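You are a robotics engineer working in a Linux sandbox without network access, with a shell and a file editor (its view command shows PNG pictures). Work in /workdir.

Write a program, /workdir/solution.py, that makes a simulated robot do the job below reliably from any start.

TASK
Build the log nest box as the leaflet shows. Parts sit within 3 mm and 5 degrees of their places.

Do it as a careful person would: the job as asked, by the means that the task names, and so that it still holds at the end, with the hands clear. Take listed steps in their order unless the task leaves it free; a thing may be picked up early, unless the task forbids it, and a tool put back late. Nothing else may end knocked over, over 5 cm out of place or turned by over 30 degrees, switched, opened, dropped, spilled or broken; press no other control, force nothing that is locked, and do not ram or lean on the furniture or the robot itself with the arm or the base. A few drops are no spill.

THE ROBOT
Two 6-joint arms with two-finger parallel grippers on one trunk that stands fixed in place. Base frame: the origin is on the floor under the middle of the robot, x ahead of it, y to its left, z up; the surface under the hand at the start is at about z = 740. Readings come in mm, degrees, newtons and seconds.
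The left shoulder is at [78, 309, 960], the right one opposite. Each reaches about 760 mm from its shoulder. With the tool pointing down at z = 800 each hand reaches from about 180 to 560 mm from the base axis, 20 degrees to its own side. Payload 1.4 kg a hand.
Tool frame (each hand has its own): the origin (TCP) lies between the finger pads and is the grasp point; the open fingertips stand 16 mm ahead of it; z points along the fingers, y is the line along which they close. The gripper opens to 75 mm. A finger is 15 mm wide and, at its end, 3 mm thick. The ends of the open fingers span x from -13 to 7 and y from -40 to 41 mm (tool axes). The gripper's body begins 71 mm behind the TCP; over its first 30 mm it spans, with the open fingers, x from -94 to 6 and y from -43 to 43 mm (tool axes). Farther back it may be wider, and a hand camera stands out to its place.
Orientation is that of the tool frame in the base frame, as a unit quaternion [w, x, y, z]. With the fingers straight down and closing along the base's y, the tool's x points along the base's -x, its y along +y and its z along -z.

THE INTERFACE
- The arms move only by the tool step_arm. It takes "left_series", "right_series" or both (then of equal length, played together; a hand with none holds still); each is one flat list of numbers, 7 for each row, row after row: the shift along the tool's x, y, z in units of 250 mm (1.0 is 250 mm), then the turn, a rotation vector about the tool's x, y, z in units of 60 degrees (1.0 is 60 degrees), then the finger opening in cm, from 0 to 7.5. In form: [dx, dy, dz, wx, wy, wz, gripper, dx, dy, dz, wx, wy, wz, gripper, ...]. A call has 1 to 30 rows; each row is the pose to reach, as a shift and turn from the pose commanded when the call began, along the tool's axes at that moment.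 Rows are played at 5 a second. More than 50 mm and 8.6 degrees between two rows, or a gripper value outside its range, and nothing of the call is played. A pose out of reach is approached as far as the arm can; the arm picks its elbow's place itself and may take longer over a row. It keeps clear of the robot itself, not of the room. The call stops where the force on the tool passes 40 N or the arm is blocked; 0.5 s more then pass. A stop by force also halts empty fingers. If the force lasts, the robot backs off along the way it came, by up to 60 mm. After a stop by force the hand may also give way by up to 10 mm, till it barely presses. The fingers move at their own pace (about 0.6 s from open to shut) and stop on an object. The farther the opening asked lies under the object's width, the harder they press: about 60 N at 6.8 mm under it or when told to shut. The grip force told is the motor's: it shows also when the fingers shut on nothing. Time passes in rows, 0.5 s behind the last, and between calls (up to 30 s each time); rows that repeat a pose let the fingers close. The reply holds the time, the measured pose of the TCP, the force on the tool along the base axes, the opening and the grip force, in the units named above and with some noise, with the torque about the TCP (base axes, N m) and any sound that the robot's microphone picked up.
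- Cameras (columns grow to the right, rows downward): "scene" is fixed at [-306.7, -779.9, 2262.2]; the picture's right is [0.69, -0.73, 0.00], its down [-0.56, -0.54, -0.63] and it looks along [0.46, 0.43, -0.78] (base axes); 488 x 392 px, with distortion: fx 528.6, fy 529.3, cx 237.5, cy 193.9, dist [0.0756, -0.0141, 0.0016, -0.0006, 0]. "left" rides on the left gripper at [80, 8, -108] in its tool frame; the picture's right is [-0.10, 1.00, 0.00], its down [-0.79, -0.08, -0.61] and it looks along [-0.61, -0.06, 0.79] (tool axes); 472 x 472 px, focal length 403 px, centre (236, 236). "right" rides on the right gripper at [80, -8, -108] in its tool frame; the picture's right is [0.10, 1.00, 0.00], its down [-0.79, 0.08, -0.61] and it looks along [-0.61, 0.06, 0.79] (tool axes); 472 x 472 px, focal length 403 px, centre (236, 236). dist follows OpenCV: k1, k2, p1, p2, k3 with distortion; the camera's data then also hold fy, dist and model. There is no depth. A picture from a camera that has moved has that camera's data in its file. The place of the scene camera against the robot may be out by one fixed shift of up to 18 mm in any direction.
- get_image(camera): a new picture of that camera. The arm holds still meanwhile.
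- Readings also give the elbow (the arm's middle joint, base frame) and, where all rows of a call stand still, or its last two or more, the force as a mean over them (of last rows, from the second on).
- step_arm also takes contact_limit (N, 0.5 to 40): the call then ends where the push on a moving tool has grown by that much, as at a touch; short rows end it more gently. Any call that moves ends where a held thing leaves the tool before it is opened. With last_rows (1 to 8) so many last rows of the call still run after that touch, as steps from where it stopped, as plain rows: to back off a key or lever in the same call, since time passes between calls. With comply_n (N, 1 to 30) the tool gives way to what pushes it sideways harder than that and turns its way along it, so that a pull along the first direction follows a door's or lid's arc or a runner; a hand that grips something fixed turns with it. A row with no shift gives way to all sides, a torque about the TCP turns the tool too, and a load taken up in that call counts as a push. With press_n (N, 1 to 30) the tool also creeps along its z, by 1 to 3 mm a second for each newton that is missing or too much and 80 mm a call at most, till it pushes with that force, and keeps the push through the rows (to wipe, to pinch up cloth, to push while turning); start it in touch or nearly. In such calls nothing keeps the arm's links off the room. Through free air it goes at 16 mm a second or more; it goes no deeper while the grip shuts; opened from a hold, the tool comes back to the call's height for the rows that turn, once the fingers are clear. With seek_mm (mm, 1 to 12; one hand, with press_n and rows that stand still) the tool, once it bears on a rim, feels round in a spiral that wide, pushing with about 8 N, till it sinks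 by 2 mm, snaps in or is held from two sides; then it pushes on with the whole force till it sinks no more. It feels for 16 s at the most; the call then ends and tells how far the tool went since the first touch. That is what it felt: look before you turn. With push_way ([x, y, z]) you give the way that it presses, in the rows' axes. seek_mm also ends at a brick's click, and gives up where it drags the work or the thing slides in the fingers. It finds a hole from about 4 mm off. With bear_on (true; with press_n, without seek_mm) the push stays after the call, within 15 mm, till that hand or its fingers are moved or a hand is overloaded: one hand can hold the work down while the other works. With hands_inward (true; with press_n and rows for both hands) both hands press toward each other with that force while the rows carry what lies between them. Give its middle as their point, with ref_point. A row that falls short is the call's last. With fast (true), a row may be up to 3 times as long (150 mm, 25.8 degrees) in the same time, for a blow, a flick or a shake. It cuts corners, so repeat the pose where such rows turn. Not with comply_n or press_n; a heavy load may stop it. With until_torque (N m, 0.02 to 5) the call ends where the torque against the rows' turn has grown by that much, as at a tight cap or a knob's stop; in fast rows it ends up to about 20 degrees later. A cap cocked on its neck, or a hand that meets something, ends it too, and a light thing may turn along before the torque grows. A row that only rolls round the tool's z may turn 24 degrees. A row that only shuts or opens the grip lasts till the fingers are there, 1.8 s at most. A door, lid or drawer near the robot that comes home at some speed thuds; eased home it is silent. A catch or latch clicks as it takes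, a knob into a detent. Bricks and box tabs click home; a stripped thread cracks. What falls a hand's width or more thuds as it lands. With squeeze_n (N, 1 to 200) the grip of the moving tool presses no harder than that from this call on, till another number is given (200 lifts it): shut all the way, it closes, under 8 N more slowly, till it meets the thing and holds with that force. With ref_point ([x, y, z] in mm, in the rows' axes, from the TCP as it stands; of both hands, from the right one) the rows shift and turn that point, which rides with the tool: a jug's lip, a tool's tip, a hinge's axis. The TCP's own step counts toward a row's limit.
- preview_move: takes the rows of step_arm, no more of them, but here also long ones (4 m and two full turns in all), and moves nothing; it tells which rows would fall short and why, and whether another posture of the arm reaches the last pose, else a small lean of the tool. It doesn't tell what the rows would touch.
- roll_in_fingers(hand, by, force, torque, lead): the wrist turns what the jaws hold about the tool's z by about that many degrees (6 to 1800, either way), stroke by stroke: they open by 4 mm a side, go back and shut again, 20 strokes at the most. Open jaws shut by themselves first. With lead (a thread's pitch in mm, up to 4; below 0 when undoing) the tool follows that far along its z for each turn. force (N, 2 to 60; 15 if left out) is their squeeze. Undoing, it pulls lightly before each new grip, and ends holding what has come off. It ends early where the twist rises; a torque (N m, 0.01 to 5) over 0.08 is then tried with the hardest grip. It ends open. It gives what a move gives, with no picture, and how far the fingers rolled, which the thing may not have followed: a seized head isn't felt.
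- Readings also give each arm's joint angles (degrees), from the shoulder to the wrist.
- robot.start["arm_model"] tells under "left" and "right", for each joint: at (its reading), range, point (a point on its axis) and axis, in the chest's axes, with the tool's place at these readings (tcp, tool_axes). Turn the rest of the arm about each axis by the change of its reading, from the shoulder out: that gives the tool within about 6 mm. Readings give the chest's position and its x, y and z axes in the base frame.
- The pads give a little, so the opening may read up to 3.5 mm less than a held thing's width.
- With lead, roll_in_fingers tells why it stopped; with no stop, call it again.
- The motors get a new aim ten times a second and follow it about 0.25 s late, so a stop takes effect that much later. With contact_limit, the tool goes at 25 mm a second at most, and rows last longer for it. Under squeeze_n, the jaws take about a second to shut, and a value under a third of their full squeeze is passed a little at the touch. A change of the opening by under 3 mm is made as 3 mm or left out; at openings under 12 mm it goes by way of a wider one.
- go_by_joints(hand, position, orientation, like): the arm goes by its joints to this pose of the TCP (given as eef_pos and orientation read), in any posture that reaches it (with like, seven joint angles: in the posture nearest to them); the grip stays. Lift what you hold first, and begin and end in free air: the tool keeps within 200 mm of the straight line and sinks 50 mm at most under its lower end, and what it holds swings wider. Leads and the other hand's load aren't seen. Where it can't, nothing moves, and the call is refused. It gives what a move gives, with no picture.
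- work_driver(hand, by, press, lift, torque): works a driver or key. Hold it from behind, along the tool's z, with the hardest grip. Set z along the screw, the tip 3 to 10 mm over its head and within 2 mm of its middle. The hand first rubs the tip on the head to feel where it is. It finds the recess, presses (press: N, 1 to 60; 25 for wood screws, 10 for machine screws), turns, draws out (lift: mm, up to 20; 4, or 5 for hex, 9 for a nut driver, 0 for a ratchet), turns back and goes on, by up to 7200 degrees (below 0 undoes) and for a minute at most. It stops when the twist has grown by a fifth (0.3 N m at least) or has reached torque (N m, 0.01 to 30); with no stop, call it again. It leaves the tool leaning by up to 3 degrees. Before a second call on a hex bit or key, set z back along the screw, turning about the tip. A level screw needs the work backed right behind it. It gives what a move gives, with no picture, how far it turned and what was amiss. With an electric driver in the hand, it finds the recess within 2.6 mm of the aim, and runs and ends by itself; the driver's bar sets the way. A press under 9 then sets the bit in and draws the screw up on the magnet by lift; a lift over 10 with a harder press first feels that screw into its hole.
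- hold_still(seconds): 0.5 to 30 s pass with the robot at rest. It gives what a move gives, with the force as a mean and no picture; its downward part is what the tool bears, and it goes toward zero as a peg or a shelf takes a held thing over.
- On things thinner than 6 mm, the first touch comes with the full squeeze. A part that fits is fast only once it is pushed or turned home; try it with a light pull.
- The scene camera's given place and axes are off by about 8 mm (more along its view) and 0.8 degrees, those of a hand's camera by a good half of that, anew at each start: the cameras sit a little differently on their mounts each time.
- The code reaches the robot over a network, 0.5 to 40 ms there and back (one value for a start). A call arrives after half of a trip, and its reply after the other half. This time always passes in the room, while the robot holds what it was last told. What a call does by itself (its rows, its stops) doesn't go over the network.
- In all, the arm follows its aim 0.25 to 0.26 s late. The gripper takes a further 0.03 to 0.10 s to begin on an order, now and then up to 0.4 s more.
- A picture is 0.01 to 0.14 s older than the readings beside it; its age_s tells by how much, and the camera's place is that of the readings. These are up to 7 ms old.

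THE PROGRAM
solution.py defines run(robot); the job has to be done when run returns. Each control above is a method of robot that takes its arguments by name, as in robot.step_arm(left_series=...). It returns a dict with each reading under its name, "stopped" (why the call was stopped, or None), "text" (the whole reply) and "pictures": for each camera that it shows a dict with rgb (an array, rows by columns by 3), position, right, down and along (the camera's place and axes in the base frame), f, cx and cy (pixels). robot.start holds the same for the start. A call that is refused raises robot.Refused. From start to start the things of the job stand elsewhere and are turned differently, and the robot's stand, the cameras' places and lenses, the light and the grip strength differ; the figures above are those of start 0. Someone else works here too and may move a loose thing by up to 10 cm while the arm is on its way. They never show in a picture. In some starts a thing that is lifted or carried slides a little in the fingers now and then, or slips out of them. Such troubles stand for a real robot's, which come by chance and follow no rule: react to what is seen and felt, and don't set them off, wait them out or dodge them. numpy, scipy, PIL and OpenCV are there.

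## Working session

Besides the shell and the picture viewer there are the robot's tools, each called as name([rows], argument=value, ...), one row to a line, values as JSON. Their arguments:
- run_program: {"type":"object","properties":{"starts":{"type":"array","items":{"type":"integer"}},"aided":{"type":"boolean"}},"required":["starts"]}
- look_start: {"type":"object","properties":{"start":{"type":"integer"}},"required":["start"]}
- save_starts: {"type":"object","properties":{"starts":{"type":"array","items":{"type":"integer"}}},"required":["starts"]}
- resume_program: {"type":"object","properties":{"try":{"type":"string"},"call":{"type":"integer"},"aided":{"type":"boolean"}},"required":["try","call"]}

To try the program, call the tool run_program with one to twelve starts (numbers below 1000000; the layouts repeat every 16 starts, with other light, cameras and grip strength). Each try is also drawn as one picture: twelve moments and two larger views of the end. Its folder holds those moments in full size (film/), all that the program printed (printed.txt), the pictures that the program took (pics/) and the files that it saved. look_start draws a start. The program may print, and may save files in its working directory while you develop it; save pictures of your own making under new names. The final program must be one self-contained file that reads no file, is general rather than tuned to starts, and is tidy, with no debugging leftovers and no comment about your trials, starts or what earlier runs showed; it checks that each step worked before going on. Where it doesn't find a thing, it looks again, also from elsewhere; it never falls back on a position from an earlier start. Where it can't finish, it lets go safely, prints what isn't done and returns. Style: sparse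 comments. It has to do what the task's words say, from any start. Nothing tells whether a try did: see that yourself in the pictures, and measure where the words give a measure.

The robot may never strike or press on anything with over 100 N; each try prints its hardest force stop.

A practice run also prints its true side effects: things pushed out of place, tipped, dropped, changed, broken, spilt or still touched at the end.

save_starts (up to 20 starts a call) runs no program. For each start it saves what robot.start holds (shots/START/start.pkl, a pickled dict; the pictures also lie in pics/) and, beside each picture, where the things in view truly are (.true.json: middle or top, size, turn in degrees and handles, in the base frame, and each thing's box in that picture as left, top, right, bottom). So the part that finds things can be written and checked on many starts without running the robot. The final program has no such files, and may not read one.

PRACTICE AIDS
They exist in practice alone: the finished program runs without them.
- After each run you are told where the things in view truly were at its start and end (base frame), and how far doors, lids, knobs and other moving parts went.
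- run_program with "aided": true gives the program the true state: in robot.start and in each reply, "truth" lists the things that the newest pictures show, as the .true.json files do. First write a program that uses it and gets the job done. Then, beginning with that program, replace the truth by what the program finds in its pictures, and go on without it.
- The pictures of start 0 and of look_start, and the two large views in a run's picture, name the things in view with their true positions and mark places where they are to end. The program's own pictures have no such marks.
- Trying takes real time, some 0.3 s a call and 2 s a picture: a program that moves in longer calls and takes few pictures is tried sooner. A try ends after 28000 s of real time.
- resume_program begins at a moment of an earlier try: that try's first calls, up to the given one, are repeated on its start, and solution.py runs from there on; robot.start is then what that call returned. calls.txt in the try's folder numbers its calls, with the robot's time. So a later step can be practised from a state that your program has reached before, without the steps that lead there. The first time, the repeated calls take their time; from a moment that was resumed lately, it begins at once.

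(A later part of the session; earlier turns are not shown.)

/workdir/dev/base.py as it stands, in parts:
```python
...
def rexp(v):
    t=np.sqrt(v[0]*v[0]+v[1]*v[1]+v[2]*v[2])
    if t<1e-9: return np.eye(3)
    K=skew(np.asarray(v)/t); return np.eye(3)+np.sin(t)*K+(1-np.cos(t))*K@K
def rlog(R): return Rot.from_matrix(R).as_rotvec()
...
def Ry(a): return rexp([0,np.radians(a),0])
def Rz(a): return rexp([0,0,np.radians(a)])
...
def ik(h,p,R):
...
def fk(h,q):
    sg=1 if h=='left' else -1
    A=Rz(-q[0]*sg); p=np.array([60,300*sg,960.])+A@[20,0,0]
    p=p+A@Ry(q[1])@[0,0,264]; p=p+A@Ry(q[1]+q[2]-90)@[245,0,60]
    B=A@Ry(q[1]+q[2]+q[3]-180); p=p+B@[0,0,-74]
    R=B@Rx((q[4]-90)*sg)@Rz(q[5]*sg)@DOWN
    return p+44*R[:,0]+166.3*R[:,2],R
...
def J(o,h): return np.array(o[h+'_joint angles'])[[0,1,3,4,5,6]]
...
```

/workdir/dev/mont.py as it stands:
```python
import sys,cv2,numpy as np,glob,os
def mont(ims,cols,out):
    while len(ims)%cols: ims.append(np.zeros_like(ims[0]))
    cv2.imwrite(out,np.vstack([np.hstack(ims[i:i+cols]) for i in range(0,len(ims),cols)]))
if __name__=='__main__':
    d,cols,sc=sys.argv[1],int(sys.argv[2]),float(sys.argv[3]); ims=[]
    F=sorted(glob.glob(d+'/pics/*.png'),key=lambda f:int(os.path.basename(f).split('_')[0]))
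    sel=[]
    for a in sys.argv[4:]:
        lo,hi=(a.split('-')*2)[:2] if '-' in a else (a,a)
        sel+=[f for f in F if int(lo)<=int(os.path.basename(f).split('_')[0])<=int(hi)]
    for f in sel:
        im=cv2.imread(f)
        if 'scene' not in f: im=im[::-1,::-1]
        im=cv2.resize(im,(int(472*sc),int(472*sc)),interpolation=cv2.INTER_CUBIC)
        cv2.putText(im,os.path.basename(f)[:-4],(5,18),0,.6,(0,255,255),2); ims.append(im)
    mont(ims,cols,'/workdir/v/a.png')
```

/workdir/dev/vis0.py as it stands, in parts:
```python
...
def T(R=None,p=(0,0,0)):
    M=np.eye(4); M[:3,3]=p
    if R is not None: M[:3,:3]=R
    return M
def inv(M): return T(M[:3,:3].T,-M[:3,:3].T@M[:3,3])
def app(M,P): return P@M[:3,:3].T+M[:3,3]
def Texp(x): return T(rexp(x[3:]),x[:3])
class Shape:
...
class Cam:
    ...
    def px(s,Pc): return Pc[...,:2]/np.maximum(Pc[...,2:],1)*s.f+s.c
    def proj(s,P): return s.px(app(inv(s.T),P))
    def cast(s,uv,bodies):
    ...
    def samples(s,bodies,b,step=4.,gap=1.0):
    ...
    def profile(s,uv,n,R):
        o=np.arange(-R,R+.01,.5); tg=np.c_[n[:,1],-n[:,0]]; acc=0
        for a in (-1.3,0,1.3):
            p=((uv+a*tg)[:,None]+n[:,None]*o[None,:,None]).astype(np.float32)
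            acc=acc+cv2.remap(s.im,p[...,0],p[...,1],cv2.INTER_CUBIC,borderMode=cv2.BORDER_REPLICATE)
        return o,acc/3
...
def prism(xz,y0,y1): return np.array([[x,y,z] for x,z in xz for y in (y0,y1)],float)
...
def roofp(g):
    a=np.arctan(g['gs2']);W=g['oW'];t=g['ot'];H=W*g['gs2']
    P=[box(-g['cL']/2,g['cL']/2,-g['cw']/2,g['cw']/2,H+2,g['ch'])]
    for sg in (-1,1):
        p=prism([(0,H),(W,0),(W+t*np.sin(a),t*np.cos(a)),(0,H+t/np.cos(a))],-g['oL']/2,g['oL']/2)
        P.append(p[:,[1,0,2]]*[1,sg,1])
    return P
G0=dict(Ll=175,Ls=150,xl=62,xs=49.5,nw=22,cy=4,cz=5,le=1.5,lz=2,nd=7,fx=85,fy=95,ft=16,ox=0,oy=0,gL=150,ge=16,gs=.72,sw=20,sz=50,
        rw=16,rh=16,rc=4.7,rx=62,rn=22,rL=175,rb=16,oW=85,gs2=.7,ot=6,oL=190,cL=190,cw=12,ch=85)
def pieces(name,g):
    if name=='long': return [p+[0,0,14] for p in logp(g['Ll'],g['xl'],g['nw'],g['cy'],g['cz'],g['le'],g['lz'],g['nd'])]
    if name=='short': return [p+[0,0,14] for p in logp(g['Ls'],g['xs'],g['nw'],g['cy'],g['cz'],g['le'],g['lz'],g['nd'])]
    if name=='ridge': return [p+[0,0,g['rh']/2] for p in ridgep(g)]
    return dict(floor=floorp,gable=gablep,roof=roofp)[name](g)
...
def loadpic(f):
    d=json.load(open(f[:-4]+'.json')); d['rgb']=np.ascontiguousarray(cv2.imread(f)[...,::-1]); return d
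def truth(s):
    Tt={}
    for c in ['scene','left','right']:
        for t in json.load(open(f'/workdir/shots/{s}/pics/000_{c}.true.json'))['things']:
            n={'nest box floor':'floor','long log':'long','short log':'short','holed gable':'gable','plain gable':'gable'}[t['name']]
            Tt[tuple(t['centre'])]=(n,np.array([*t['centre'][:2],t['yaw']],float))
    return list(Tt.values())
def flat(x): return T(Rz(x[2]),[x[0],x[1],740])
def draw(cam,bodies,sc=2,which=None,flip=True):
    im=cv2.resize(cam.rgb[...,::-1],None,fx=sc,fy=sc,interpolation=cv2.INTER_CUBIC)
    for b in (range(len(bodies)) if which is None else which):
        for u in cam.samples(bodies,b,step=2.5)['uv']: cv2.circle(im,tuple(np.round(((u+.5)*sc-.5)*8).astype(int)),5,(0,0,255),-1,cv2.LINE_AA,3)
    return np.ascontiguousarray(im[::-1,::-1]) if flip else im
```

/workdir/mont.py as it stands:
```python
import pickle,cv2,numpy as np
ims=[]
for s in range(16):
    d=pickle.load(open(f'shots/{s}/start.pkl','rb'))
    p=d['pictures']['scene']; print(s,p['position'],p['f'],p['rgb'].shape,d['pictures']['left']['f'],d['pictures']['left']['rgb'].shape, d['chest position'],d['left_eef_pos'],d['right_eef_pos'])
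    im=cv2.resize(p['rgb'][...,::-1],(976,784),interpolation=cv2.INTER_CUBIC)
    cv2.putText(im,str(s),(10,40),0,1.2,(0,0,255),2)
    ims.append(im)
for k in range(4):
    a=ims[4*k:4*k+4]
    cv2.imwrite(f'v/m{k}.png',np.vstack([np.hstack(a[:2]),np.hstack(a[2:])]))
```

View /workdir/v/a.png

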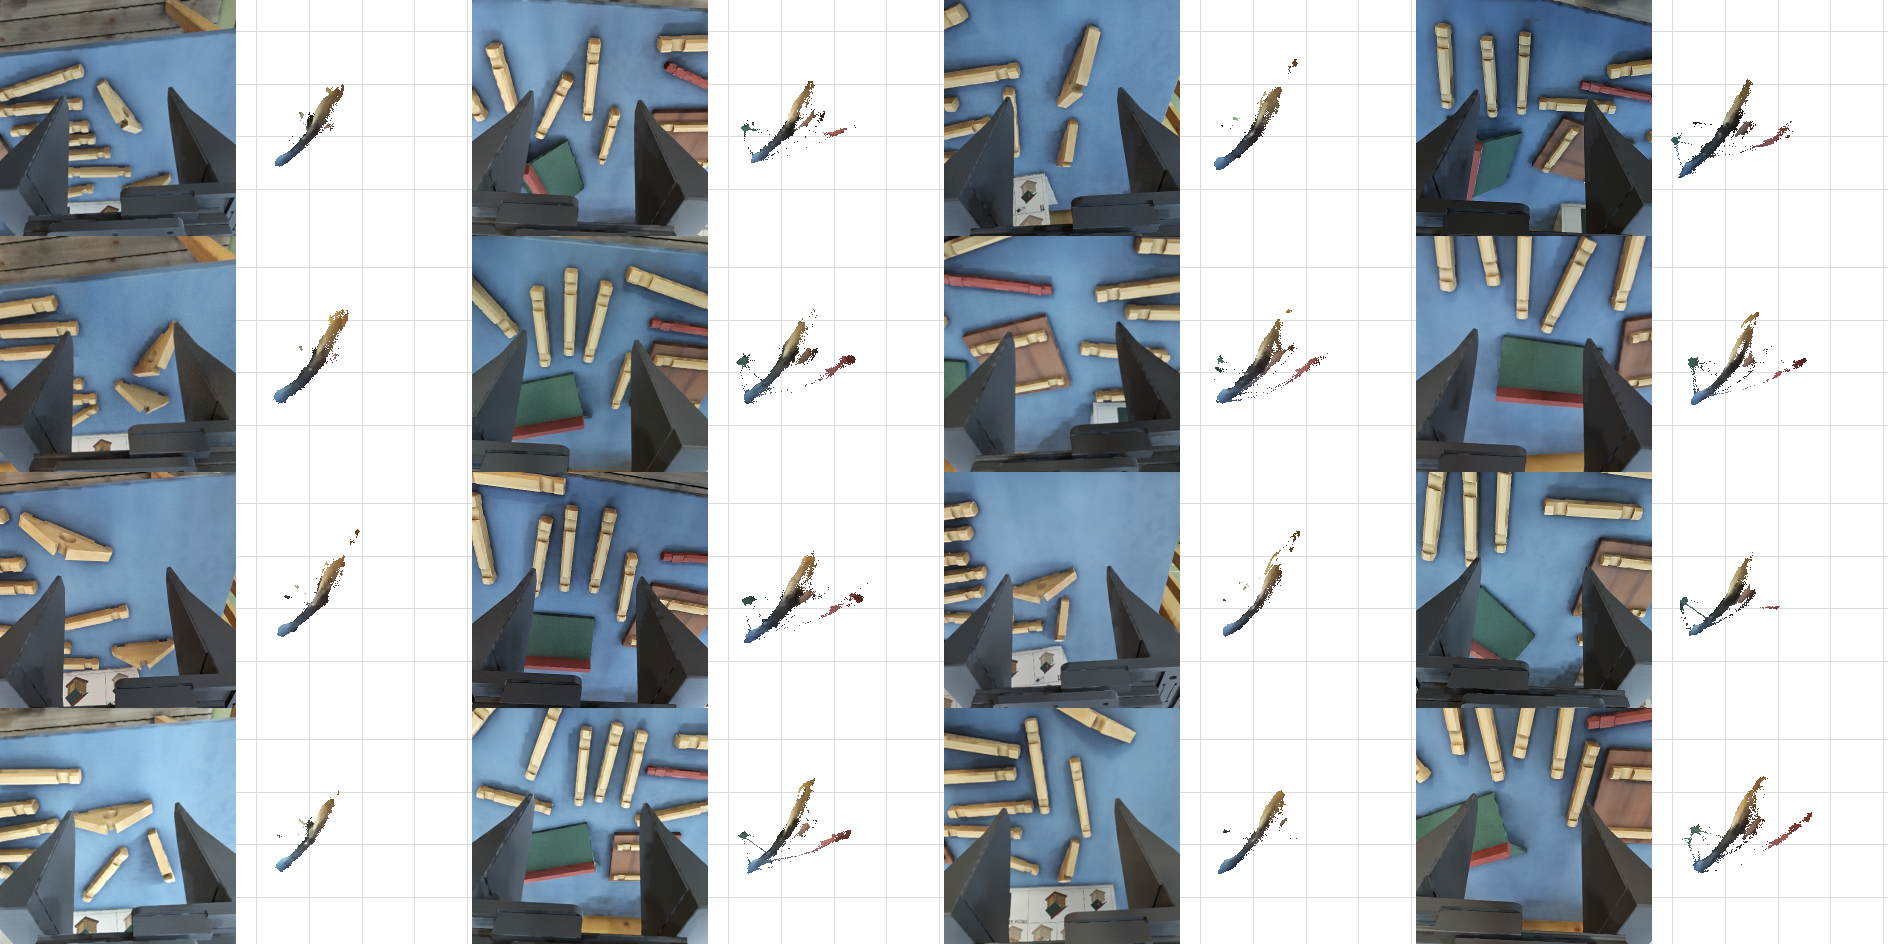

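```bash
cd /workdir/dev; cat >> vis0.py <<'E'
def nominal(h):
    s=1 if h=='left' else -1
    a=np.array([-0.6085,-.059*s,.7914]);r=np.array([-.0965*s,.9953,0]);a/=np.linalg.norm(a);r-=a*(a@r);r/=np.linalg.norm(r)
    return T(np.array([r,np.cross(a,r),a]).T,[80,7.7*s,-107.7])
FING=np.array([[-56.33,2.57,-42.78],[-7.82,-.19,12.49],[6.19,.38,16.25],[6.33,2.81,14.73],[6.55,7.45,-12.39],[6.76,24.93,-54.9],[6.92,24.74,-63.97]])
def fmask(cam,mount,h,w):
    m=np.zeros(cam.rgb.shape[:2],np.uint8);Ci=inv(mount);s=1 if h=='left' else -1
    for sg in(-1,1):
        Q=np.vstack([FING[0]+(FING[0]-FING[1])*.5,FING,[7,25,-75]]);u=cam.px(app(Ci,(Q+[0,w/2,0])*[1,sg,1]))
        cv2.fillPoly(m,[u.round().astype(np.int32)],1)
    for Q in([[10.2,s*(w/2-39),-66.3],[10.2,s*(w/2+25),-66.3],[10,s*(w/2+25),-90],[10,s*(w/2-39),-90]],[[0,-60,-68],[0,60,-68],[0,60,-100],[0,-60,-100]]):
        cv2.fillPoly(m,[cam.px(app(Ci,np.array(Q))).round().astype(np.int32)],1)
    return cv2.dilate(m,np.ones((7,7)))>0
def classes(rgb):
    L=np.log(cv2.GaussianBlur(rgb.astype(np.float32),(0,0),.8)+4);u=L[...,0]-L[...,1];v=L[...,2]-L[...,1]
    hue=np.degrees(np.arctan2(-v,u));sat=np.hypot(u,v);c=np.full(u.shape,5,np.uint8)
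    c[(v-u>.15)&(v>.04)]=0;c[(hue>47)&(hue<110)&(sat>.12)]=1;c[(hue>14)&(hue<=47)&(sat>.15)]=2;c[(hue>-30)&(hue<=14)&(sat>.3)]=3;c[(u<-.17)&(v<.04)]=4
    return c
def match(cam,uv,n,R):
    o,p=cam.profile(uv,n,R+1.5);g=np.linalg.norm(p[:,3:]-p[:,:-3],axis=2);o=(o[3:]+o[:-3])/2
    pk=(g[:,1:-1]>=g[:,2:])&(g[:,1:-1]>g[:,:-2]);sc=pk*np.minimum(g[:,1:-1],30)*np.exp(-.5*(o[1:-1]/(R*.6))**2)
    j=sc.argmax(1)+1;i=np.arange(len(j));a,b,c=g[i,j-1],g[i,j],g[i,j+1]
    return o[j]+.5*np.clip(.5*(a-c)/(a-2*b+c-1e-9),-1,1),np.clip((b-6)/25,0,1)*(sc.max(1)>0)
E
cat > t6.py <<'E'
from vis0 import *
from mont import mont
X=pickle.load(open('fing.pkl','rb'))[1]
obs=[]
LOG=pickle.load(open('../runs/005_start3/log.pkl','rb'))
for l in LOG[4:5]+LOG[10:28]: obs.append((l['h'],Cam(l['pic']),J(l['o'],l['h'])))
for f in sorted(glob.glob('../runs/004_start3/pics/*.png')):
    if 'scene' in f or int(f.split('/')[-1][:3]) in(37,40): continue
    obs.append((f[:-4].split('_')[-1],Cam(loadpic(f)),None))
tr=truth(3);nt=len(tr)
tr+=[('gable',np.array([585,520,-60.])),('ridge',np.array([665,0,25.])),('roof',np.array([590,-200,65.]))]
g=dict(G0);rng=np.random.default_rng(0)
def mk(g,tr):
    S={n:Shape(pieces(n,g)) for n in set(n for n,x in tr)};return [(S[n],flat(x)) for n,x in tr]
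bodies=mk(g,tr)[:nt]
for h,cam,q in obs:
    x=X[6+(h=='right')];cam.T=cam.T@Texp(x);cam.T0=cam.T.copy();cam.mask=fmask(cam,nominal(h)@Texp(x),h,75);c=classes(cam.rgb)
    uv=np.stack(np.meshgrid(np.arange(-40,512,5.),np.arange(-40,512,5.)),-1).reshape(-1,2);z,who,nr=cam.cast(uv,bodies);k=who>=0
    if k.sum()<30: continue
    m=k.reshape(111,111);ring=(cv2.dilate(m.astype(np.uint8),np.ones((7,7)))>0).ravel()&~k
    d=np.c_[(uv-cam.c)/cam.f,np.ones(len(uv))];dw=d@cam.T[:3,:3].T;z=np.where(k,z,(740-cam.T[2,3])/dw[:,2]);Pc=d*z[:,None];Pw=app(cam.T,Pc)
    lab=np.where(k,1,0);lab[k&(Pw[:,2]<756.1)&(np.array([n=='floor' for n,x in tr])[who])]=2
    sel=rng.permutation(np.flatnonzero(k|ring))[:900];Pc,lab=Pc[sel],lab[sel];mid=Pc.mean(0)
    best=np.zeros(6);sig=np.array([10,10,7,.03,.03,.04])
    for sc,bl in((1.3,6),(.6,4),(.3,2),(.15,1.5),(.08,1)):
        maps=np.array([cv2.GaussianBlur(np.pad(np.where(cam.mask,.6,c==j),100,constant_values=.6).astype(np.float32),(0,0),bl) for j in range(3)])
        C=best+rng.normal(size=(1500,6))*sig*sc;C[0]=best
        Q=Pc+C[:,None,:3]+np.cross(C[:,None,3:],(Pc-mid)[None]);u=(cam.px(Q)+100.5).astype(int).clip(0,671)
        s=maps[lab,u[...,1],u[...,0]].mean(1)-.002*((C/sig)**2).sum(1);best=C[np.argsort(-s)[:5]].mean(0)
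    cam.T=cam.T@inv(T(None,mid+best[:3])@T(rexp(best[3:]))@T(None,-mid))
pickle.dump((obs,tr,nt,g),open('ba0.pkl','wb'))
bodies=mk(g,tr)
mont([cv2.resize(draw(c,bodies,1),None,fx=.66,fy=.66,interpolation=cv2.INTER_AREA) for h,c,q in obs[13:]],6,'../v/a.png')
E
time python3 t6.py
```

```text
real	0m17.969s
user	0m16.862s
sys	0m0.851s
```

View /workdir/v/a.png

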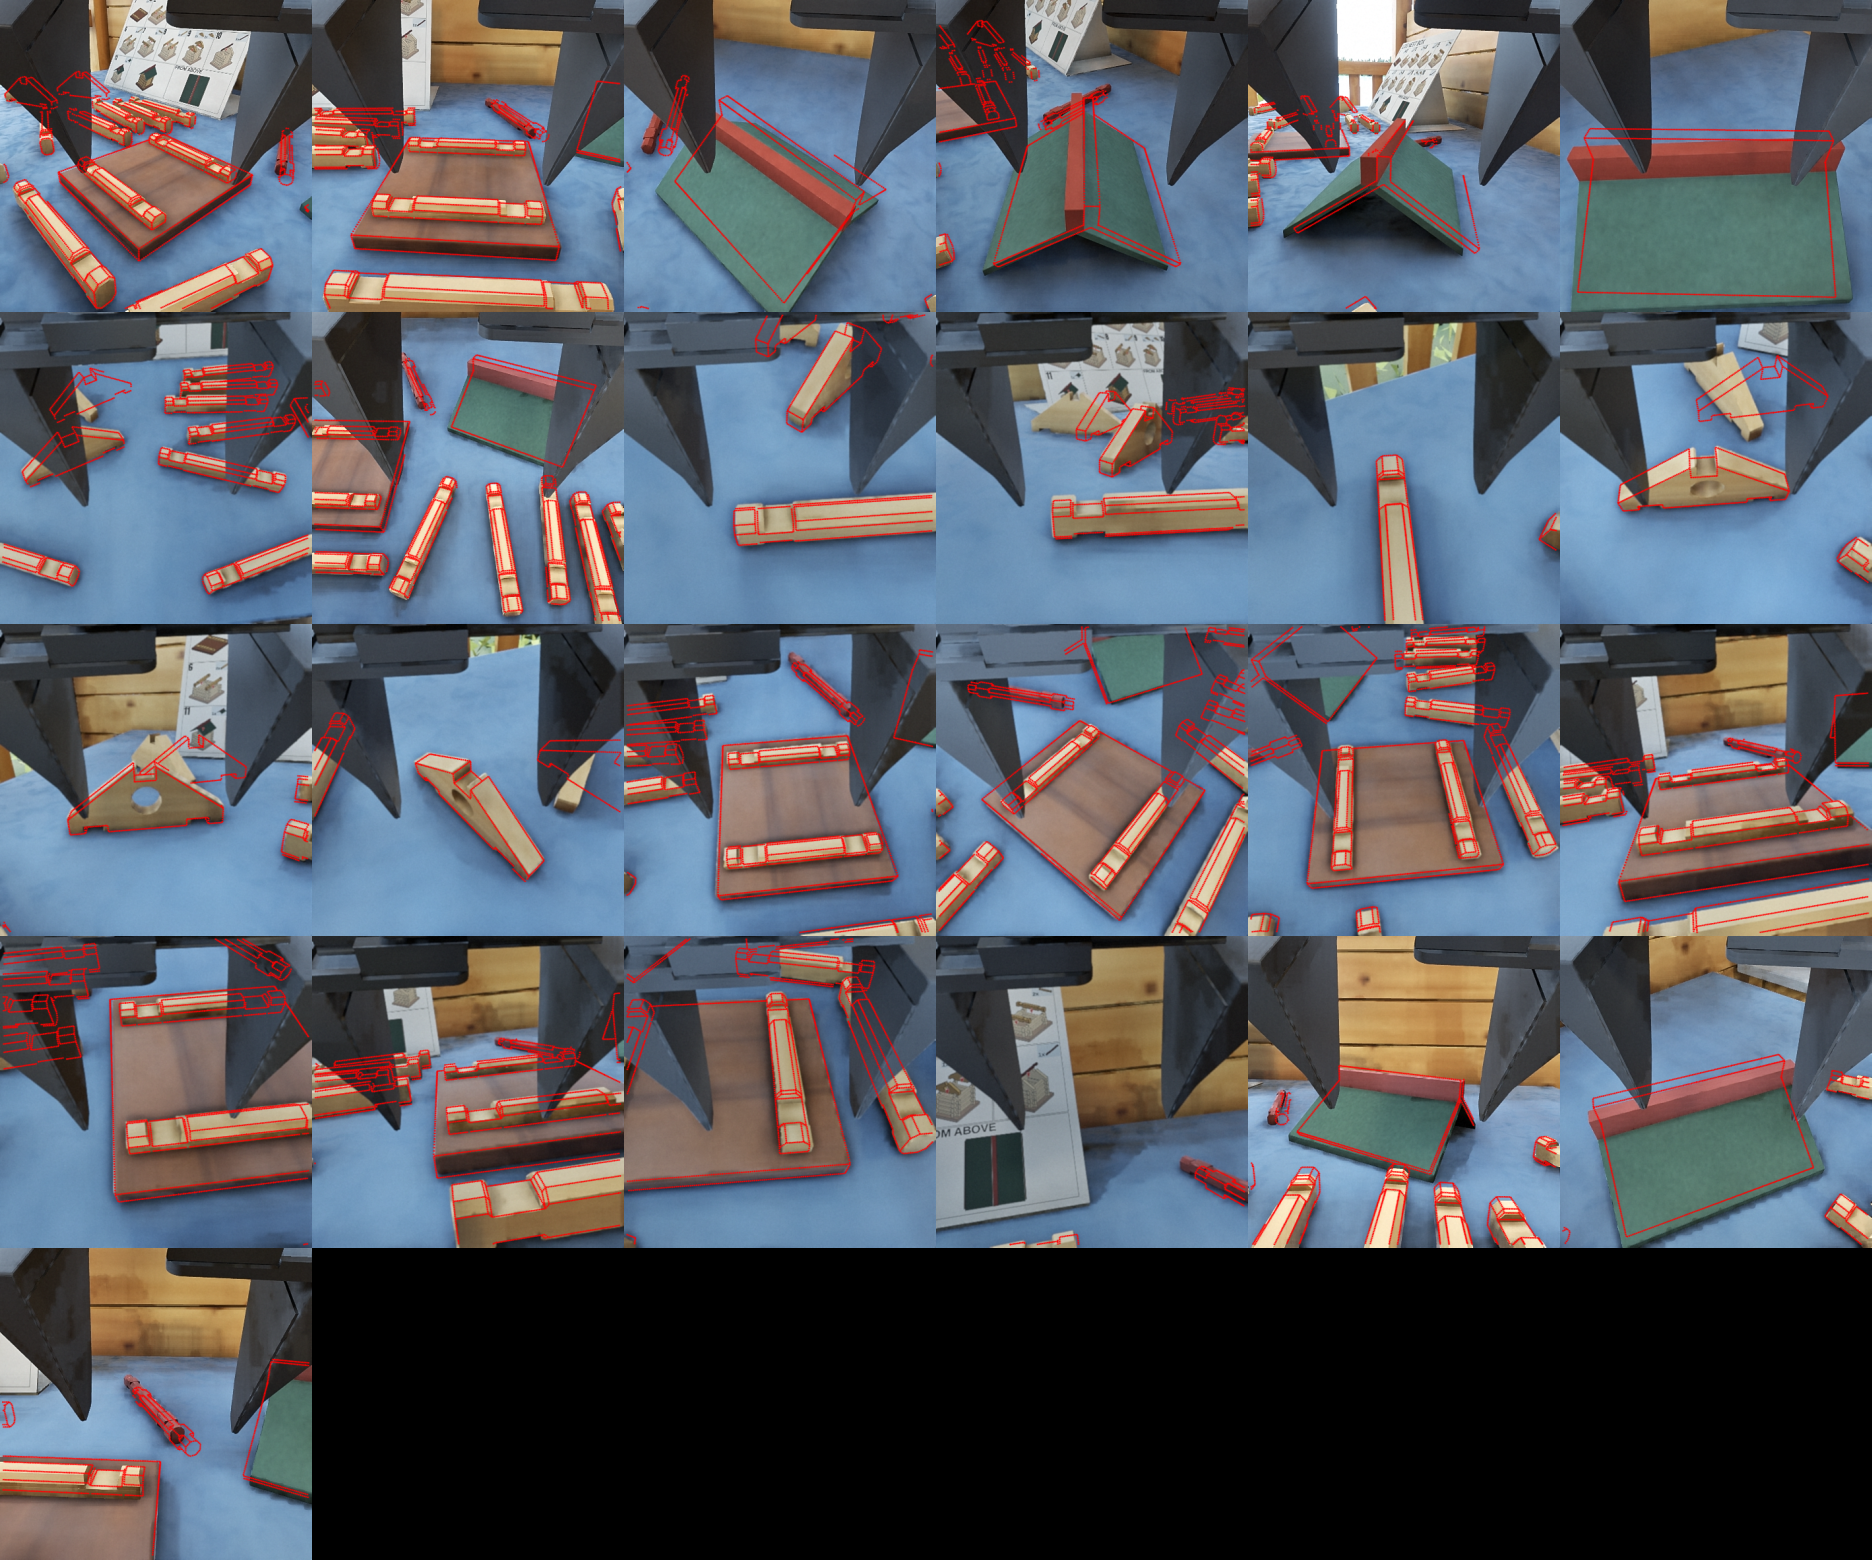

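```bash
cd /workdir/dev; cat > t7.py <<'E'
from vis0 import *
from mont import mont
obs,tr,nt,g=pickle.load(open('ba0.pkl','rb'));tr=tr[:nt]+tr[nt+1:]
tr[-2]=('ridge',np.array([678,8,25.]));tr[-1]=('roof',np.array([590,-198,68.]))
g.update(oW=93,gs2=.62,oL=200,cL=200,ch=82,ot=7,sz=47,ge=14,gs=.74)
keys=[k for k in g if k not in('Ll','Ls','fx','fy','gL')];X0=np.array([x for n,x in tr]);g0=dict(g)
nb=len(tr);nk=len(keys);N=nk+3*nb+6*len(obs)
for it,R in enumerate([12,12,9,7,5,4,3,2.5,2.5,2]):
    S={n:Shape(pieces(n,g)) for n in set(n for n,x in tr)};bodies=[(S[n],flat(x)) for n,x in tr]
    dV={n:np.array([(np.vstack(pieces(n,{**g,k:g[k]+1e-3}))-S[n].V)/1e-3 for k in keys]) for n in S}
    H=np.zeros((N,N));bb=np.zeros(N);st={}
    for ci,(h,cam,q) in enumerate(obs):
        Ci=inv(cam.T)
        for b,(n,x) in enumerate(tr):
            s=cam.samples(bodies,b,step=5);u=s['uv'].round().astype(int);k=~cam.mask[u[:,1],u[:,0]]
            if k.sum()<5: continue
            A,B,t,uv,nn=[s[a][k] for a in('A','B','t','uv','n')];V=S[n].V;Pb=V[A]+(V[B]-V[A])*t[:,None];Pw=app(bodies[b][1],Pb);Pc=app(Ci,Pw)
            Rr=R if b>=nt else min(R,5)
            d,w=match(cam,uv,nn,Rr);gc=np.c_[nn,-(nn*Pc[:,:2]).sum(1)/Pc[:,2]]*cam.f/Pc[:,2:];gw=gc@Ci[:3,:3];gb=gw@bodies[b][1][:3,:3]
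            Jg=((dV[n][:,A]+(dV[n][:,B]-dV[n][:,A])*t[None,:,None])*gb).sum(2).T
            Jm=np.c_[Jg,gw[:,:2],np.cross(Pb,gb)[:,2]*np.pi/180,-gc,-np.cross(Pc,gc)];W=w/(1+(d/(Rr/4))**2)/(Rr/2)**2
            ii=np.r_[:nk,nk+3*b:nk+3*b+3,nk+3*nb+6*ci:nk+3*nb+6*ci+6];H[np.ix_(ii,ii)]+=Jm.T@(Jm*W[:,None]);bb[ii]+=Jm.T@(W*d)
            st.setdefault(n,[]).append(d[w>.5])
    sg=np.r_[[.1 if k in('gs','gs2') else 5 for k in keys],np.tile([.3,.3,.3],nt),np.tile([20,20,10],nb-nt),np.tile([10,10,10,.04,.04,.04],len(obs))]
    cur=np.r_[[g[k]-g0[k] for k in keys],(np.array([x for n,x in tr])-X0).ravel(),np.concatenate([np.r_[(inv(c.T0)@c.T)[:3,3],rlog((inv(c.T0)@c.T)[:3,:3])] for h,c,q in obs])]
    H+=np.diag(1/sg**2);dx=np.linalg.solve(H,bb-cur/sg**2)
    for i,k in enumerate(keys): g[k]+=dx[i]
    for b in range(nb): tr[b]=(tr[b][0],tr[b][1]+dx[nk+3*b:nk+3*b+3])
    for ci,(h,cam,q) in enumerate(obs): cam.T=cam.T@Texp(dx[nk+3*nb+6*ci:][:6])
    print(it,{n:round(float(np.median(np.abs(np.concatenate(v)))),2) for n,v in st.items()})
C=np.sqrt(np.diag(np.linalg.inv(H)))
print(' '.join('%s=%.2f(%.2f)'%(k,g[k],C[i]) for i,k in enumerate(keys)));print(tr[-2:]);print((np.array([x for n,x in tr])-X0)[:nt].std(0))
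pickle.dump((obs,tr,nt,g),open('ba1.pkl','wb'))
S={n:Shape(pieces(n,g)) for n in set(n for n,x in tr)};bodies=[(S[n],flat(x)) for n,x in tr]
mont([draw(obs[i][1],bodies,2)[a:a+560,b:b+640] for i,a,b in ((16,250,100),(17,250,50),(25,300,150),(37,200,200),(14,380,150),(15,280,100))],3,'../v/a.png')
E
time python3 t7.py
```

```text
0 {'long': 1.16, 'gable': 1.55, 'floor': 1.13, 'ridge': 2.16, 'roof': 3.02, 'short': 0.82}
1 {'long': 0.72, 'gable': 0.87, 'floor': 0.75, 'ridge': 2.05, 'roof': 2.27, 'short': 0.6}
2 {'long': 0.53, 'gable': 0.54, 'floor': 0.61, 'ridge': 1.91, 'short': 0.49, 'roof': 1.75}
3 {'long': 0.45, 'gable': 0.35, 'floor': 0.53, 'ridge': 1.69, 'short': 0.45, 'roof': 1.29}
4 {'long': 0.43, 'gable': 0.3, 'floor': 0.49, 'ridge': 1.35, 'short': 0.41, 'roof': 0.91}
5 {'long': 0.39, 'gable': 0.28, 'floor': 0.46, 'ridge': 1.14, 'short': 0.37, 'roof': 0.58}
6 {'long': 0.35, 'gable': 0.26, 'floor': 0.43, 'ridge': 1.0, 'short': 0.34, 'roof': 0.4}
7 {'long': 0.33, 'gable': 0.24, 'floor': 0.41, 'ridge': 0.84, 'short': 0.32, 'roof': 0.33}
8 {'long': 0.32, 'gable': 0.23, 'floor': 0.4, 'ridge': 0.77, 'short': 0.31, 'roof': 0.32}
9 {'long': 0.31, 'gable': 0.22, 'floor': 0.39, 'ridge': 0.61, 'short': 0.29, 'roof': 0.29}
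xl=62.55(0.02) xs=52.30(0.04) nw=20.01(0.11) cy=3.81(0.01) cz=4.20(0.02) le=0.22(0.06) lz=1.67(4.88) nd=7.15(0.03) ft=15.53(0.04) ox=-0.09(0.04) oy=-0.31(0.03) ge=17.52(0.16) gs=0.70(0.00) sw=16.76(0.23) sz=42.87(0.31) rw=14.39(0.19) rh=14.75(0.19) rc=2.49(0.13) rx=69.22(0.78) rn=22.31(1.19) rL=173.15(1.23) rb=13.77(0.28) oW=87.61(0.23) gs2=0.70(0.00) ot=4.95(0.14) oL=199.61(0.21) cL=197.77(0.55) cw=6.56(0.29) ch=82.15(0.20)
[('ridge', array([678.35,   9.94,  23.38])), ('roof', array([ 584.36, -198.85,   66.87]))]
[0.35 0.36 0.27]
real	0m22.507s
user	0m21.667s
sys	0m0.435s
```

View /workdir/v/a.png

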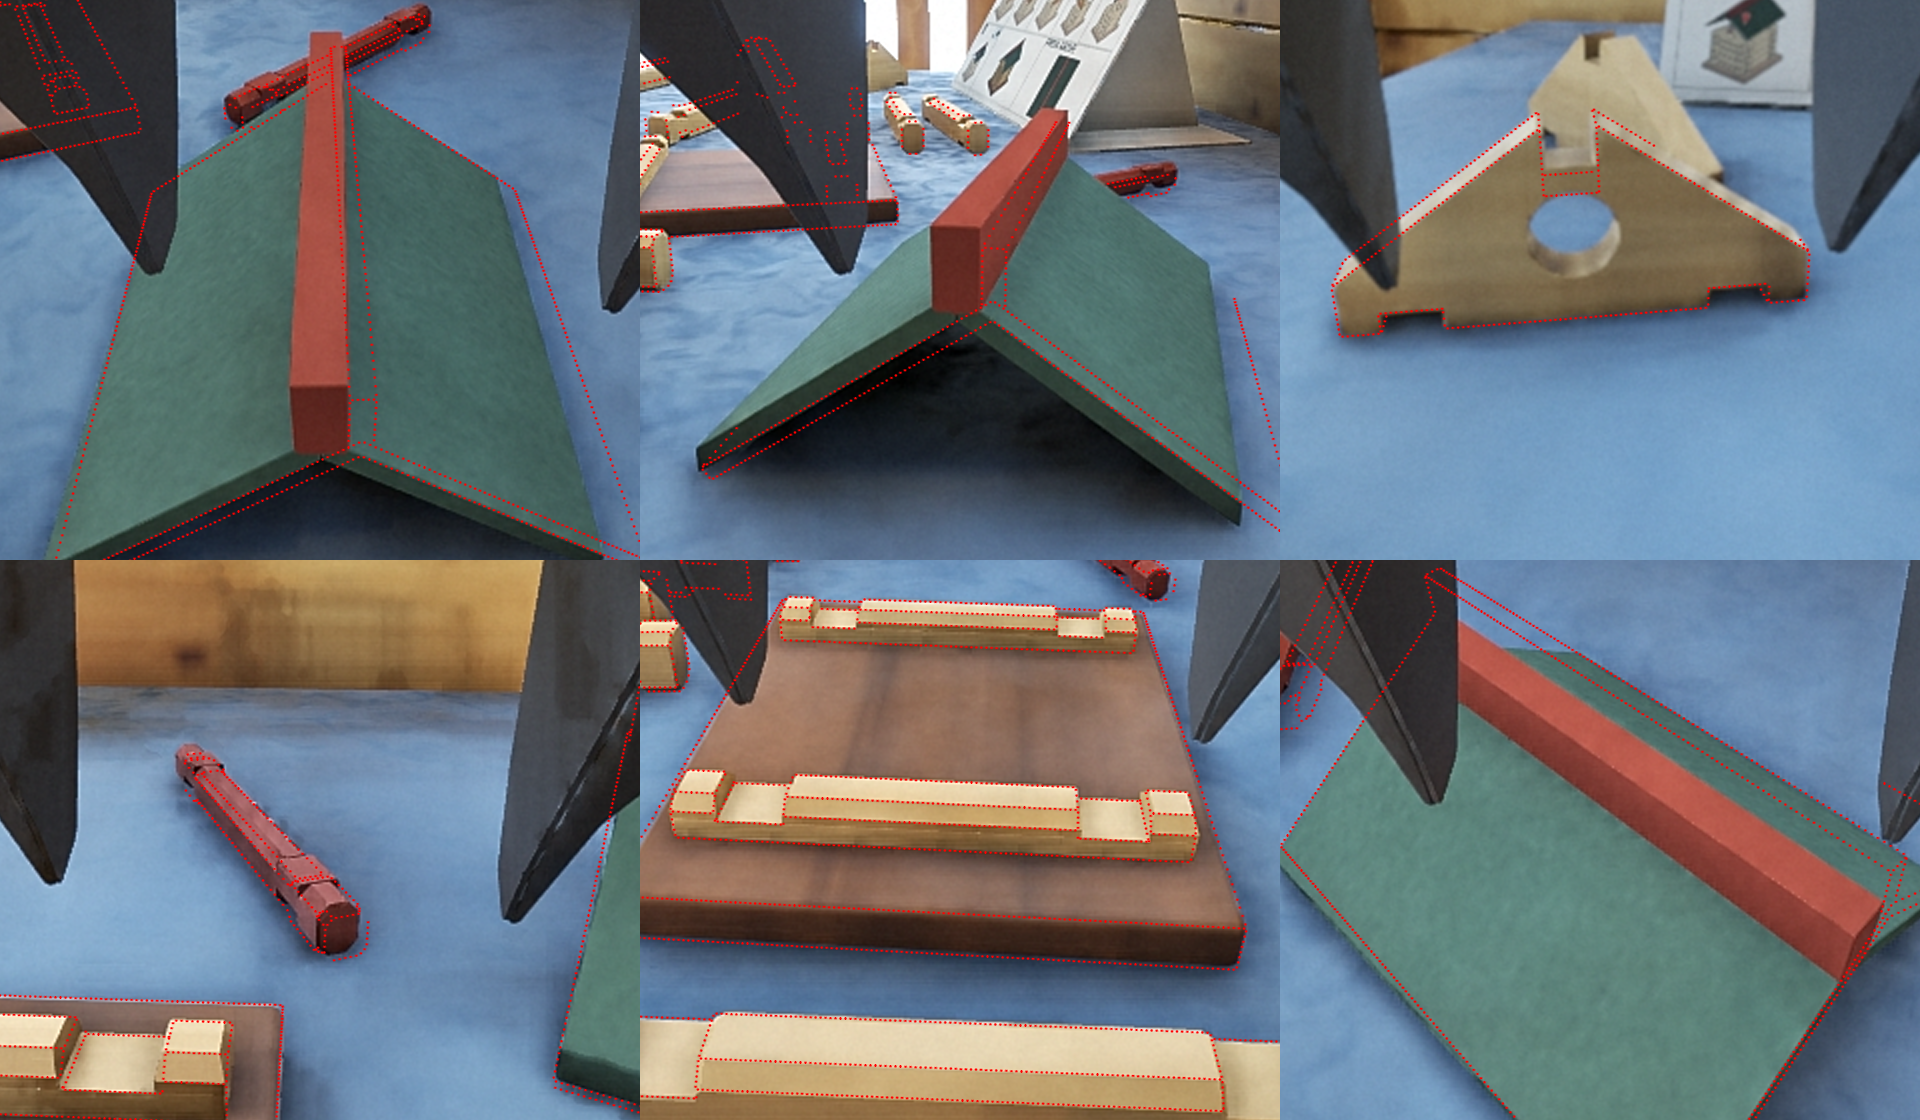

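```bash
cd /workdir/dev; cat > t8.py <<'E'
from vis0 import *
obs,tr,nt,g=pickle.load(open('ba1.pkl','rb'));X=pickle.load(open('fing.pkl','rb'))[1]
def torques(h,q):
    sg=1 if h=='left' else -1
    def com(q):
        A=Rz(-q[0]*sg);p0=A@[20,0,0];p1=p0+A@Ry(q[1])@[0,0,264];p2=p1+A@Ry(q[1]+q[2]-90)@[245,0,60];p,R=fk(h,q);W=p-44*R[:,0]-166.3*R[:,2]-[0,0,960]
        return 1.4*(p0[2]+p1[2])/2+1.0*(p1[2]+p2[2])/2+.45*p2[2]+.4*W[2]+.8*(W+R@[8,0,75])[2]
    return np.array([(com(q+np.eye(6)[j]*.01)-com(q))/np.radians(.01) for j in range(6)])*-9.81e-3
rows={'left':[],'right':[]}
for i,(h,cam,q) in enumerate(obs):
    M=nominal(h)@Texp(X[6+(h=='right')]);A=cam.T0@inv(M);B=cam.T@inv(M)
    q0=ik(h,A[:3,3],A[:3,:3]);q1=ik(h,B[:3,3],B[:3,:3])
    rows[h].append((i,q0,q1-q0,B[:3,3]-A[:3,3],torques(h,q0)))
for h in rows:
    for i,q0,d,dp,t in rows[h]: print(h[0],i,q0.round(0),d.round(1),dp.round(0),t[1:5].round(1))
E
python3 t8.py
```

```text
l 0 [-54.  54.  47.  79.  90. -35.] [ 1.2  4.  -5.6  5.3 -1.1  0.6] [  8. -12.  -6.] [12.3  5.3 -0.  -0. ]
l 1 [31. 33. 79. 68. 90. 30.] [-0.8  2.6 -3.8  4.2  1.  -1. ] [3. 9. 0.] [ 9.9  5.2 -0.   0. ]
l 2 [28. 30. 79. 71. 90. -2.] [-0.3  2.8 -3.7  4.   1.1 -0.5] [ 1.  5. -0.] [ 9.6  5.2 -0.1 -0. ]
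l 3 [ 25.  40.  67.  73.  90. -65.] [-0.5  3.8 -6.1  5.7  0.8 -0.9] [2. 6. 0.] [10.8  5.3 -0.  -0.1]
l 4 [ 27.  45.  66.  69.  90. -92.] [-1.1  4.6 -7.2  6.6  0.4 -1.2] [ 4. 10. -3.] [11.4  5.3  0.  -0.1]
l 5 [ 10.  35.  90.  51.  66. -79.] [-0.6  3.  -4.5  5.2  0.8 -0.8] [-0.  6. -2.] [10.   5.   0.1  0.2]
l 6 [ 15.  -2. 130.  31.  77. -28.] [-0.8  2.8 -2.1  2.7  0.5 -1.1] [-0.  6. -5.] [5.  5.3 0.5 0.1]
l 7 [ 43.  10. 123.  27. 106.  40.] [-1.5  2.5 -1.8  2.3  0.9 -1.9] [ 5. 12. -7.] [ 6.6  5.1  0.4 -0.1]
l 8 [31. 40. 75. 65. 90. 60.] [-0.6  2.6 -3.9  4.3  1.3 -1.2] [ 2.  9. -2.] [10.8  5.2 -0.   0. ]
l 9 [32. 40. 71. 69. 90. 87.] [-0.8  3.2 -5.   5.   1.4 -0.9] [ 3. 10. -3.] [10.9  5.3  0.   0.1]
l 10 [29. 47. 70. 63. 90. -1.] [-0.4  2.4 -3.5  3.8  1.3 -0.7] [ 1.  8. -1.] [11.5  5.1 -0.  -0. ]
l 11 [28. 30. 79. 71. 90. -2.] [-0.2  2.7 -3.6  3.9  1.2 -0.4] [1. 6. 0.] [ 9.6  5.2 -0.1 -0. ]
l 19 [-29.   6. 103.  71.  91. -29.] [ 1.2  1.8 -1.2  2.  -0.3  1. ] [ 1. -8. -2.] [ 6.1  5.2 -0.1 -0. ]
l 21 [-49.  54.  66.  59.  90. -70.] [ 1.6  2.4 -3.2  4.  -0.6  1.3] [  7. -14.  -6.] [12.1  5.1  0.  -0.1]
l 22 [-65.  47.  79.  51.  61. -85.] [ 1.5  1.4 -1.6  3.2 -0.1  1.6] [  7. -14.  -4.] [11.3  5.   0.1  0.2]
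l 23 [-55.  60.  55.  64.  90.  14.] [ 1.2  0.2  0.7  0.9 -0.7  1. ] [  5. -14.  -3.] [12.7  5.2 -0.   0. ]
l 24 [-32.  48.  66.  67.  90.  -6.] [ 0.9  3.6 -5.4  5.2 -0.2  0.8] [ 2. -8. -1.] [11.6  5.2 -0.1 -0. ]
l 25 [-36.   8. 137.   0.  84.  -9.] [ 1.6  3.  -2.7  3.3  0.3  1.1] [ 4. -9. -9.] [6.  4.8 0.8 0. ]
l 26 [-32.  46.  68.  65.  90.  47.] [ 1.1  3.4 -5.2  5.1  0.2  0.8] [ 2. -8. -2.] [11.4  5.2 -0.   0. ]
l 27 [31. 33. 78. 68. 90. 32.] [-0.9  2.5 -3.3  3.9  1.  -1.1] [ 2. 10. -1.] [10.   5.2 -0.   0. ]
l 28 [ 27.  34.  77.  69.  90. -17.] [-0.5  2.8 -4.   4.2  0.9 -0.7] [1. 6. 1.] [10.1  5.2 -0.1 -0. ]
l 29 [ 25.  40.  67.  72.  90. -65.] [-0.5  3.7 -5.9  5.6  0.8 -0.8] [2. 6. 0.] [10.9  5.3 -0.  -0.1]
l 30 [ 44.  15. 131.   7. 113.  38.] [-1.3  2.  -1.8  3.1  0.4 -1.9] [ 3. 12. -7.] [ 6.8  4.6  0.6 -0.2]
l 31 [26. 39. 93. 47. 91. 26.] [-0.6  2.3 -3.4  4.   1.1 -1. ] [ 2.  8. -1.] [10.1  4.7 -0.   0. ]
l 32 [ 38.  12. 140.  -1. 111.  33.] [-2.   2.8 -2.   1.9 -0.  -2.8] [ 5. 12. -9.] [ 6.   4.2  0.7 -0.2]
l 33 [ 32.  36.  97.  45.  90. -58.] [-1.3  2.5 -3.5  4.4  0.6 -1.5] [ 3. 11. -1.] [ 9.8  4.6 -0.  -0.1]
l 34 [ 18.  39.  84.  13. 103.  13.] [-0.5  0.7  0.4  0.4  0.2 -1.2] [ -3.   7. -10.] [11.4  6.   1.  -0.1]
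r 12 [ 30.  42.  76.  48.  69. -57.] [-1.2  0.1 -0.2  0.8 -0.8  1.5] [ 1. -8.  0.] [11.3  5.5  0.3  0.2]
r 13 [ 41.  13. 114.  29.  88.  -4.] [-0.8 -0.4  0.8 -0.1 -0.7  1.8] [-2. -4. -1.] [7.4 5.5 0.6 0. ]
r 14 [ 58.  35.  85.  45. 111.  55.] [-0.8 -0.5  1.3 -0.4 -0.8  1.8] [ 1. -5. -3.] [10.4  5.4  0.3 -0.2]
r 15 [ 8. 47. 54. 73. 90. -7.] [-2.2 -2.7  9.4 -8.7 -4.5 -3.1] [  1.  -7. -21.] [11.7  5.4  0.1 -0. ]
r 16 [ -1.  47.  57.  68.  77. -61.] [-0.3 -1.8  1.6 -0.7 -0.4  2.3] [-3. -0.  7.] [11.8  5.5  0.2  0.1]
r 17 [-15.  50.  63.  63.  56. -84.] [-0.7 -0.4 -0.3  0.5 -1.2  1.9] [-1. -3.  6.] [12.   5.3  0.1  0.3]
r 18 [13. 51. 55. 65. 97. 43.] [-1.1  1.  -0.9  0.4 -1.8  0.2] [ 2. -3. -4.] [12.3  5.5  0.2 -0. ]
r 20 [31. 15. 93. 72. 90. 30.] [-0.7 -1.   1.5 -0.8 -0.8  2.1] [-2. -1. -1.] [ 7.5  5.3 -0.   0. ]
r 35 [ 17.  -7. 148.  -1. 100.  13.] [-0.3  0.5 -0.6  1.  -0.6  1.5] [-1.  1. -1.] [ 4.1  5.1  0.9 -0.1]
r 36 [ 18.  48.  53.  75. 100.  67.] [-0.2 -1.8  4.3 -3.  -0.5  0.7] [-2. -1. -5.] [11.9  5.4  0.1 -0. ]
r 37 [ 37.  50.  72.  33. 107.  33.] [-0.6 -0.6  0.5  0.6 -0.5  2. ] [-1. -4.  1.] [12.3  5.7  0.6 -0.1]
```

```bash
cd /workdir/dev; python3 - <<'E'
s=open('vis0.py').read()
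s=s.replace("p=prism([(0,H),(W,0),(W+t*np.sin(a),t*np.cos(a)),(0,H+t/np.cos(a))]","p=prism([(0,H),(W,0),(W,t),(0,H+t)]")
open('vis0.py','w').write(s)
s=open('t7.py').read()
s=s.replace("'ba0.pkl','rb'));tr=tr[:nt]+tr[nt+1:]","'ba2.pkl','rb'))")
s=s.replace("tr[-2]=('ridge',np.array([678,8,25.]));tr[-1]=('roof',np.array([590,-198,68.]))\n","")
s=s.replace("g.update(oW=93,gs2=.62,oL=200,cL=200,ch=82,ot=7,sz=47,ge=14,gs=.74)","g.update(sz=50,le=1.5,lz=2,rw=16,rh=16,rc=4.5,rb=16,rx=62.5,rn=22,rL=175)")
s=s.replace("[12,12,9,7,5,4,3,2.5,2.5,2]","[6,5,4,4,3,3,2.5,2.5,2,2,1.5,1.5]").replace("ba1.pkl","ba3.pkl").replace("    print(it,","    if it>10: print(it,")
s=s.replace("(14,380,150),(15,280,100)","(15,280,0),(31,380,150)")
open('t7b.py','w').write(s)
E
cat > t9.py <<'E'
from vis0 import *
from scipy.optimize import least_squares
obs,tr,nt,g=pickle.load(open('ba1.pkl','rb'))
def P(k,a):
    W,s,t,L,cw,ch=a;H=W*s
    return dict(ntl=(-L/2,cw/2,ch),ntr=(-L/2,-cw/2,ch),ftl=(L/2,cw/2,ch),ftr=(L/2,-cw/2,ch),ap=(-L/2,0,H),elt=(-L/2,W,t),elb=(-L/2,W,0),ert=(-L/2,-W,t),erb=(-L/2,-W,0),fer=(L/2,-W,t))[k]
pts=[(16,100,k,p) for k,p in dict(ntl=(290,386),ntr=(349,386),ftl=(311,33),ftr=(341,33),fer=(498,180),ap=(320,456)).items()]+[(17,50,k,p) for k,p in dict(ntl=(291,227),ntr=(342,228),ap=(317,316),elt=(56,448),elb=(58,470),ert=(602,500),erb=(601,525),fer=(569,266),ftl=(404,109),ftr=(428,110)).items()]
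px=lambda p,a,b:471-((np.array(p)+[b,a]+.5)/2-.5)
def f(x):
    r=[]
    for i,b,k,p in pts:
        c=obs[i][1];M=c.T@Texp(x[9+6*(i-16):][:6]);r+=list(c.px(app(inv(M)@flat(x[6:9]),np.array(P(k,x[:6]))))-px(p,250,b))
    return np.r_[r,x[9:]/np.tile([4,4,4,.02,.02,.02],2),(x[3]-200)*2,(x[6:9]-[584.4,-198.8,66.9])/2]
r=least_squares(f,np.r_[88,.7,6,200,14,82,584,-199,67,np.zeros(12)]);x=r.x;print(x,np.abs(r.fun).mean())
for i in(16,17): obs[i][1].T=obs[i][1].T@Texp(x[9+6*(i-16):][:6])
for i in(15,18,36): obs[i][1].T=obs[i][1].T0.copy()
g.update(oW=x[0],gs2=x[1],ot=x[2],oL=200,cL=200,cw=x[4],ch=x[5]);tr[-1]=('roof',x[6:9])
# re-seat the weakly placed cameras and the ridge on colour
rng=np.random.default_rng(0)
def sil(cam,sh,M,half):
    m=np.zeros((472,472),np.uint8)
    for V in sh.verts[half]: cv2.fillConvexPoly(m,cv2.convexHull((cam.proj(app(M,V))*8).astype(np.int32)),1,8,3)
    return m>0
S=Shape(pieces('roof',g))
for i in(15,18,36):
    cam=obs[i][1];c=classes(cam.rgb);T0=cam.T.copy();best=(-1e9,np.zeros(6));mid=T(None,[584,-199,790])
    for k in range(1500):
        x=best[1]+rng.normal(size=6)*[5,5,5,.02,.02,.02]*np.exp(-k/450);cam.T=mid@Texp(x)@inv(mid)@T0
        a=sil(cam,S,flat(tr[-1][1]),slice(0,3));s=-((a!=((c==3)|(c==4)))&~cam.mask).sum()-((sil(cam,S,flat(tr[-1][1]),slice(0,1))!=(c==3))&~cam.mask).sum()
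        if s>best[0]: best=(s,x)
    cam.T=mid@Texp(best[1])@inv(mid)@T0;print(best)
g.update(rw=16,rh=16,rc=4.5,rb=16,rx=62.5,rn=22,rL=175);S=Shape(pieces('ridge',g));best=(-1e9,tr[-2][1]);C={i:classes(obs[i][1].rgb)==3 for i in(1,14,20,27,28,37)}
for k in range(500):
    x=best[1]+rng.normal(size=3)*[5,5,2]*np.exp(-k/150);s=sum((2*C[i][sil(obs[i][1],S,flat(x),slice(0,9))&~obs[i][1].mask]-1.).sum() for i in C)
    if s>best[0]: best=(s,x)
print(best);tr[-2]=('ridge',best[1])
pickle.dump((obs,tr,nt,g),open('ba2.pkl','wb'))
E
python3 t9.py; python3 t7b.py
```

```text
[  84.28    0.71    8.3   200.     13.79   86.16  583.03 -197.65   64.4    -3.95   -1.68    1.85   -0.     -0.01    0.02   -2.48   -2.32   -1.92   -0.     -0.01    0.02] 0.4349631847147973
(np.int64(-3675), array([ 2.3 , -2.16,  9.31, -0.01, -0.  , -0.07]))
(np.int64(-2517), array([ 5.53, -2.8 ,  1.63,  0.01,  0.04, -0.1 ]))
(np.int64(-2315), array([ 0.16, -1.54,  4.28,  0.07, -0.  , -0.  ]))
(np.float64(7435.0), array([683.07,  12.52,  23.2 ]))
11 {'long': 0.25, 'gable': 0.21, 'floor': 0.35, 'ridge': 0.24, 'roof': 0.19, 'short': 0.27}
xl=62.55(0.02) xs=52.33(0.03) nw=19.51(0.05) cy=3.87(0.01) cz=4.17(0.01) le=0.56(0.04) lz=1.37(0.11) nd=7.17(0.02) ft=15.79(0.03) ox=-0.07(0.03) oy=-0.37(0.03) ge=17.50(0.12) gs=0.70(0.00) sw=16.79(0.20) sz=51.44(0.18) rw=14.13(0.11) rh=17.64(0.10) rc=4.11(0.07) rx=62.36(0.30) rn=21.13(0.34) rL=173.27(0.64) rb=16.60(0.13) oW=81.90(0.08) gs2=0.70(0.00) ot=8.47(0.06) oL=199.14(0.15) cL=198.84(0.22) cw=13.75(0.06) ch=84.99(0.09)
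[('ridge', array([679.47,  12.03,  22.97])), ('roof', array([ 577.79, -197.36,   65.19]))]
[0.16 0.33 0.11]
```

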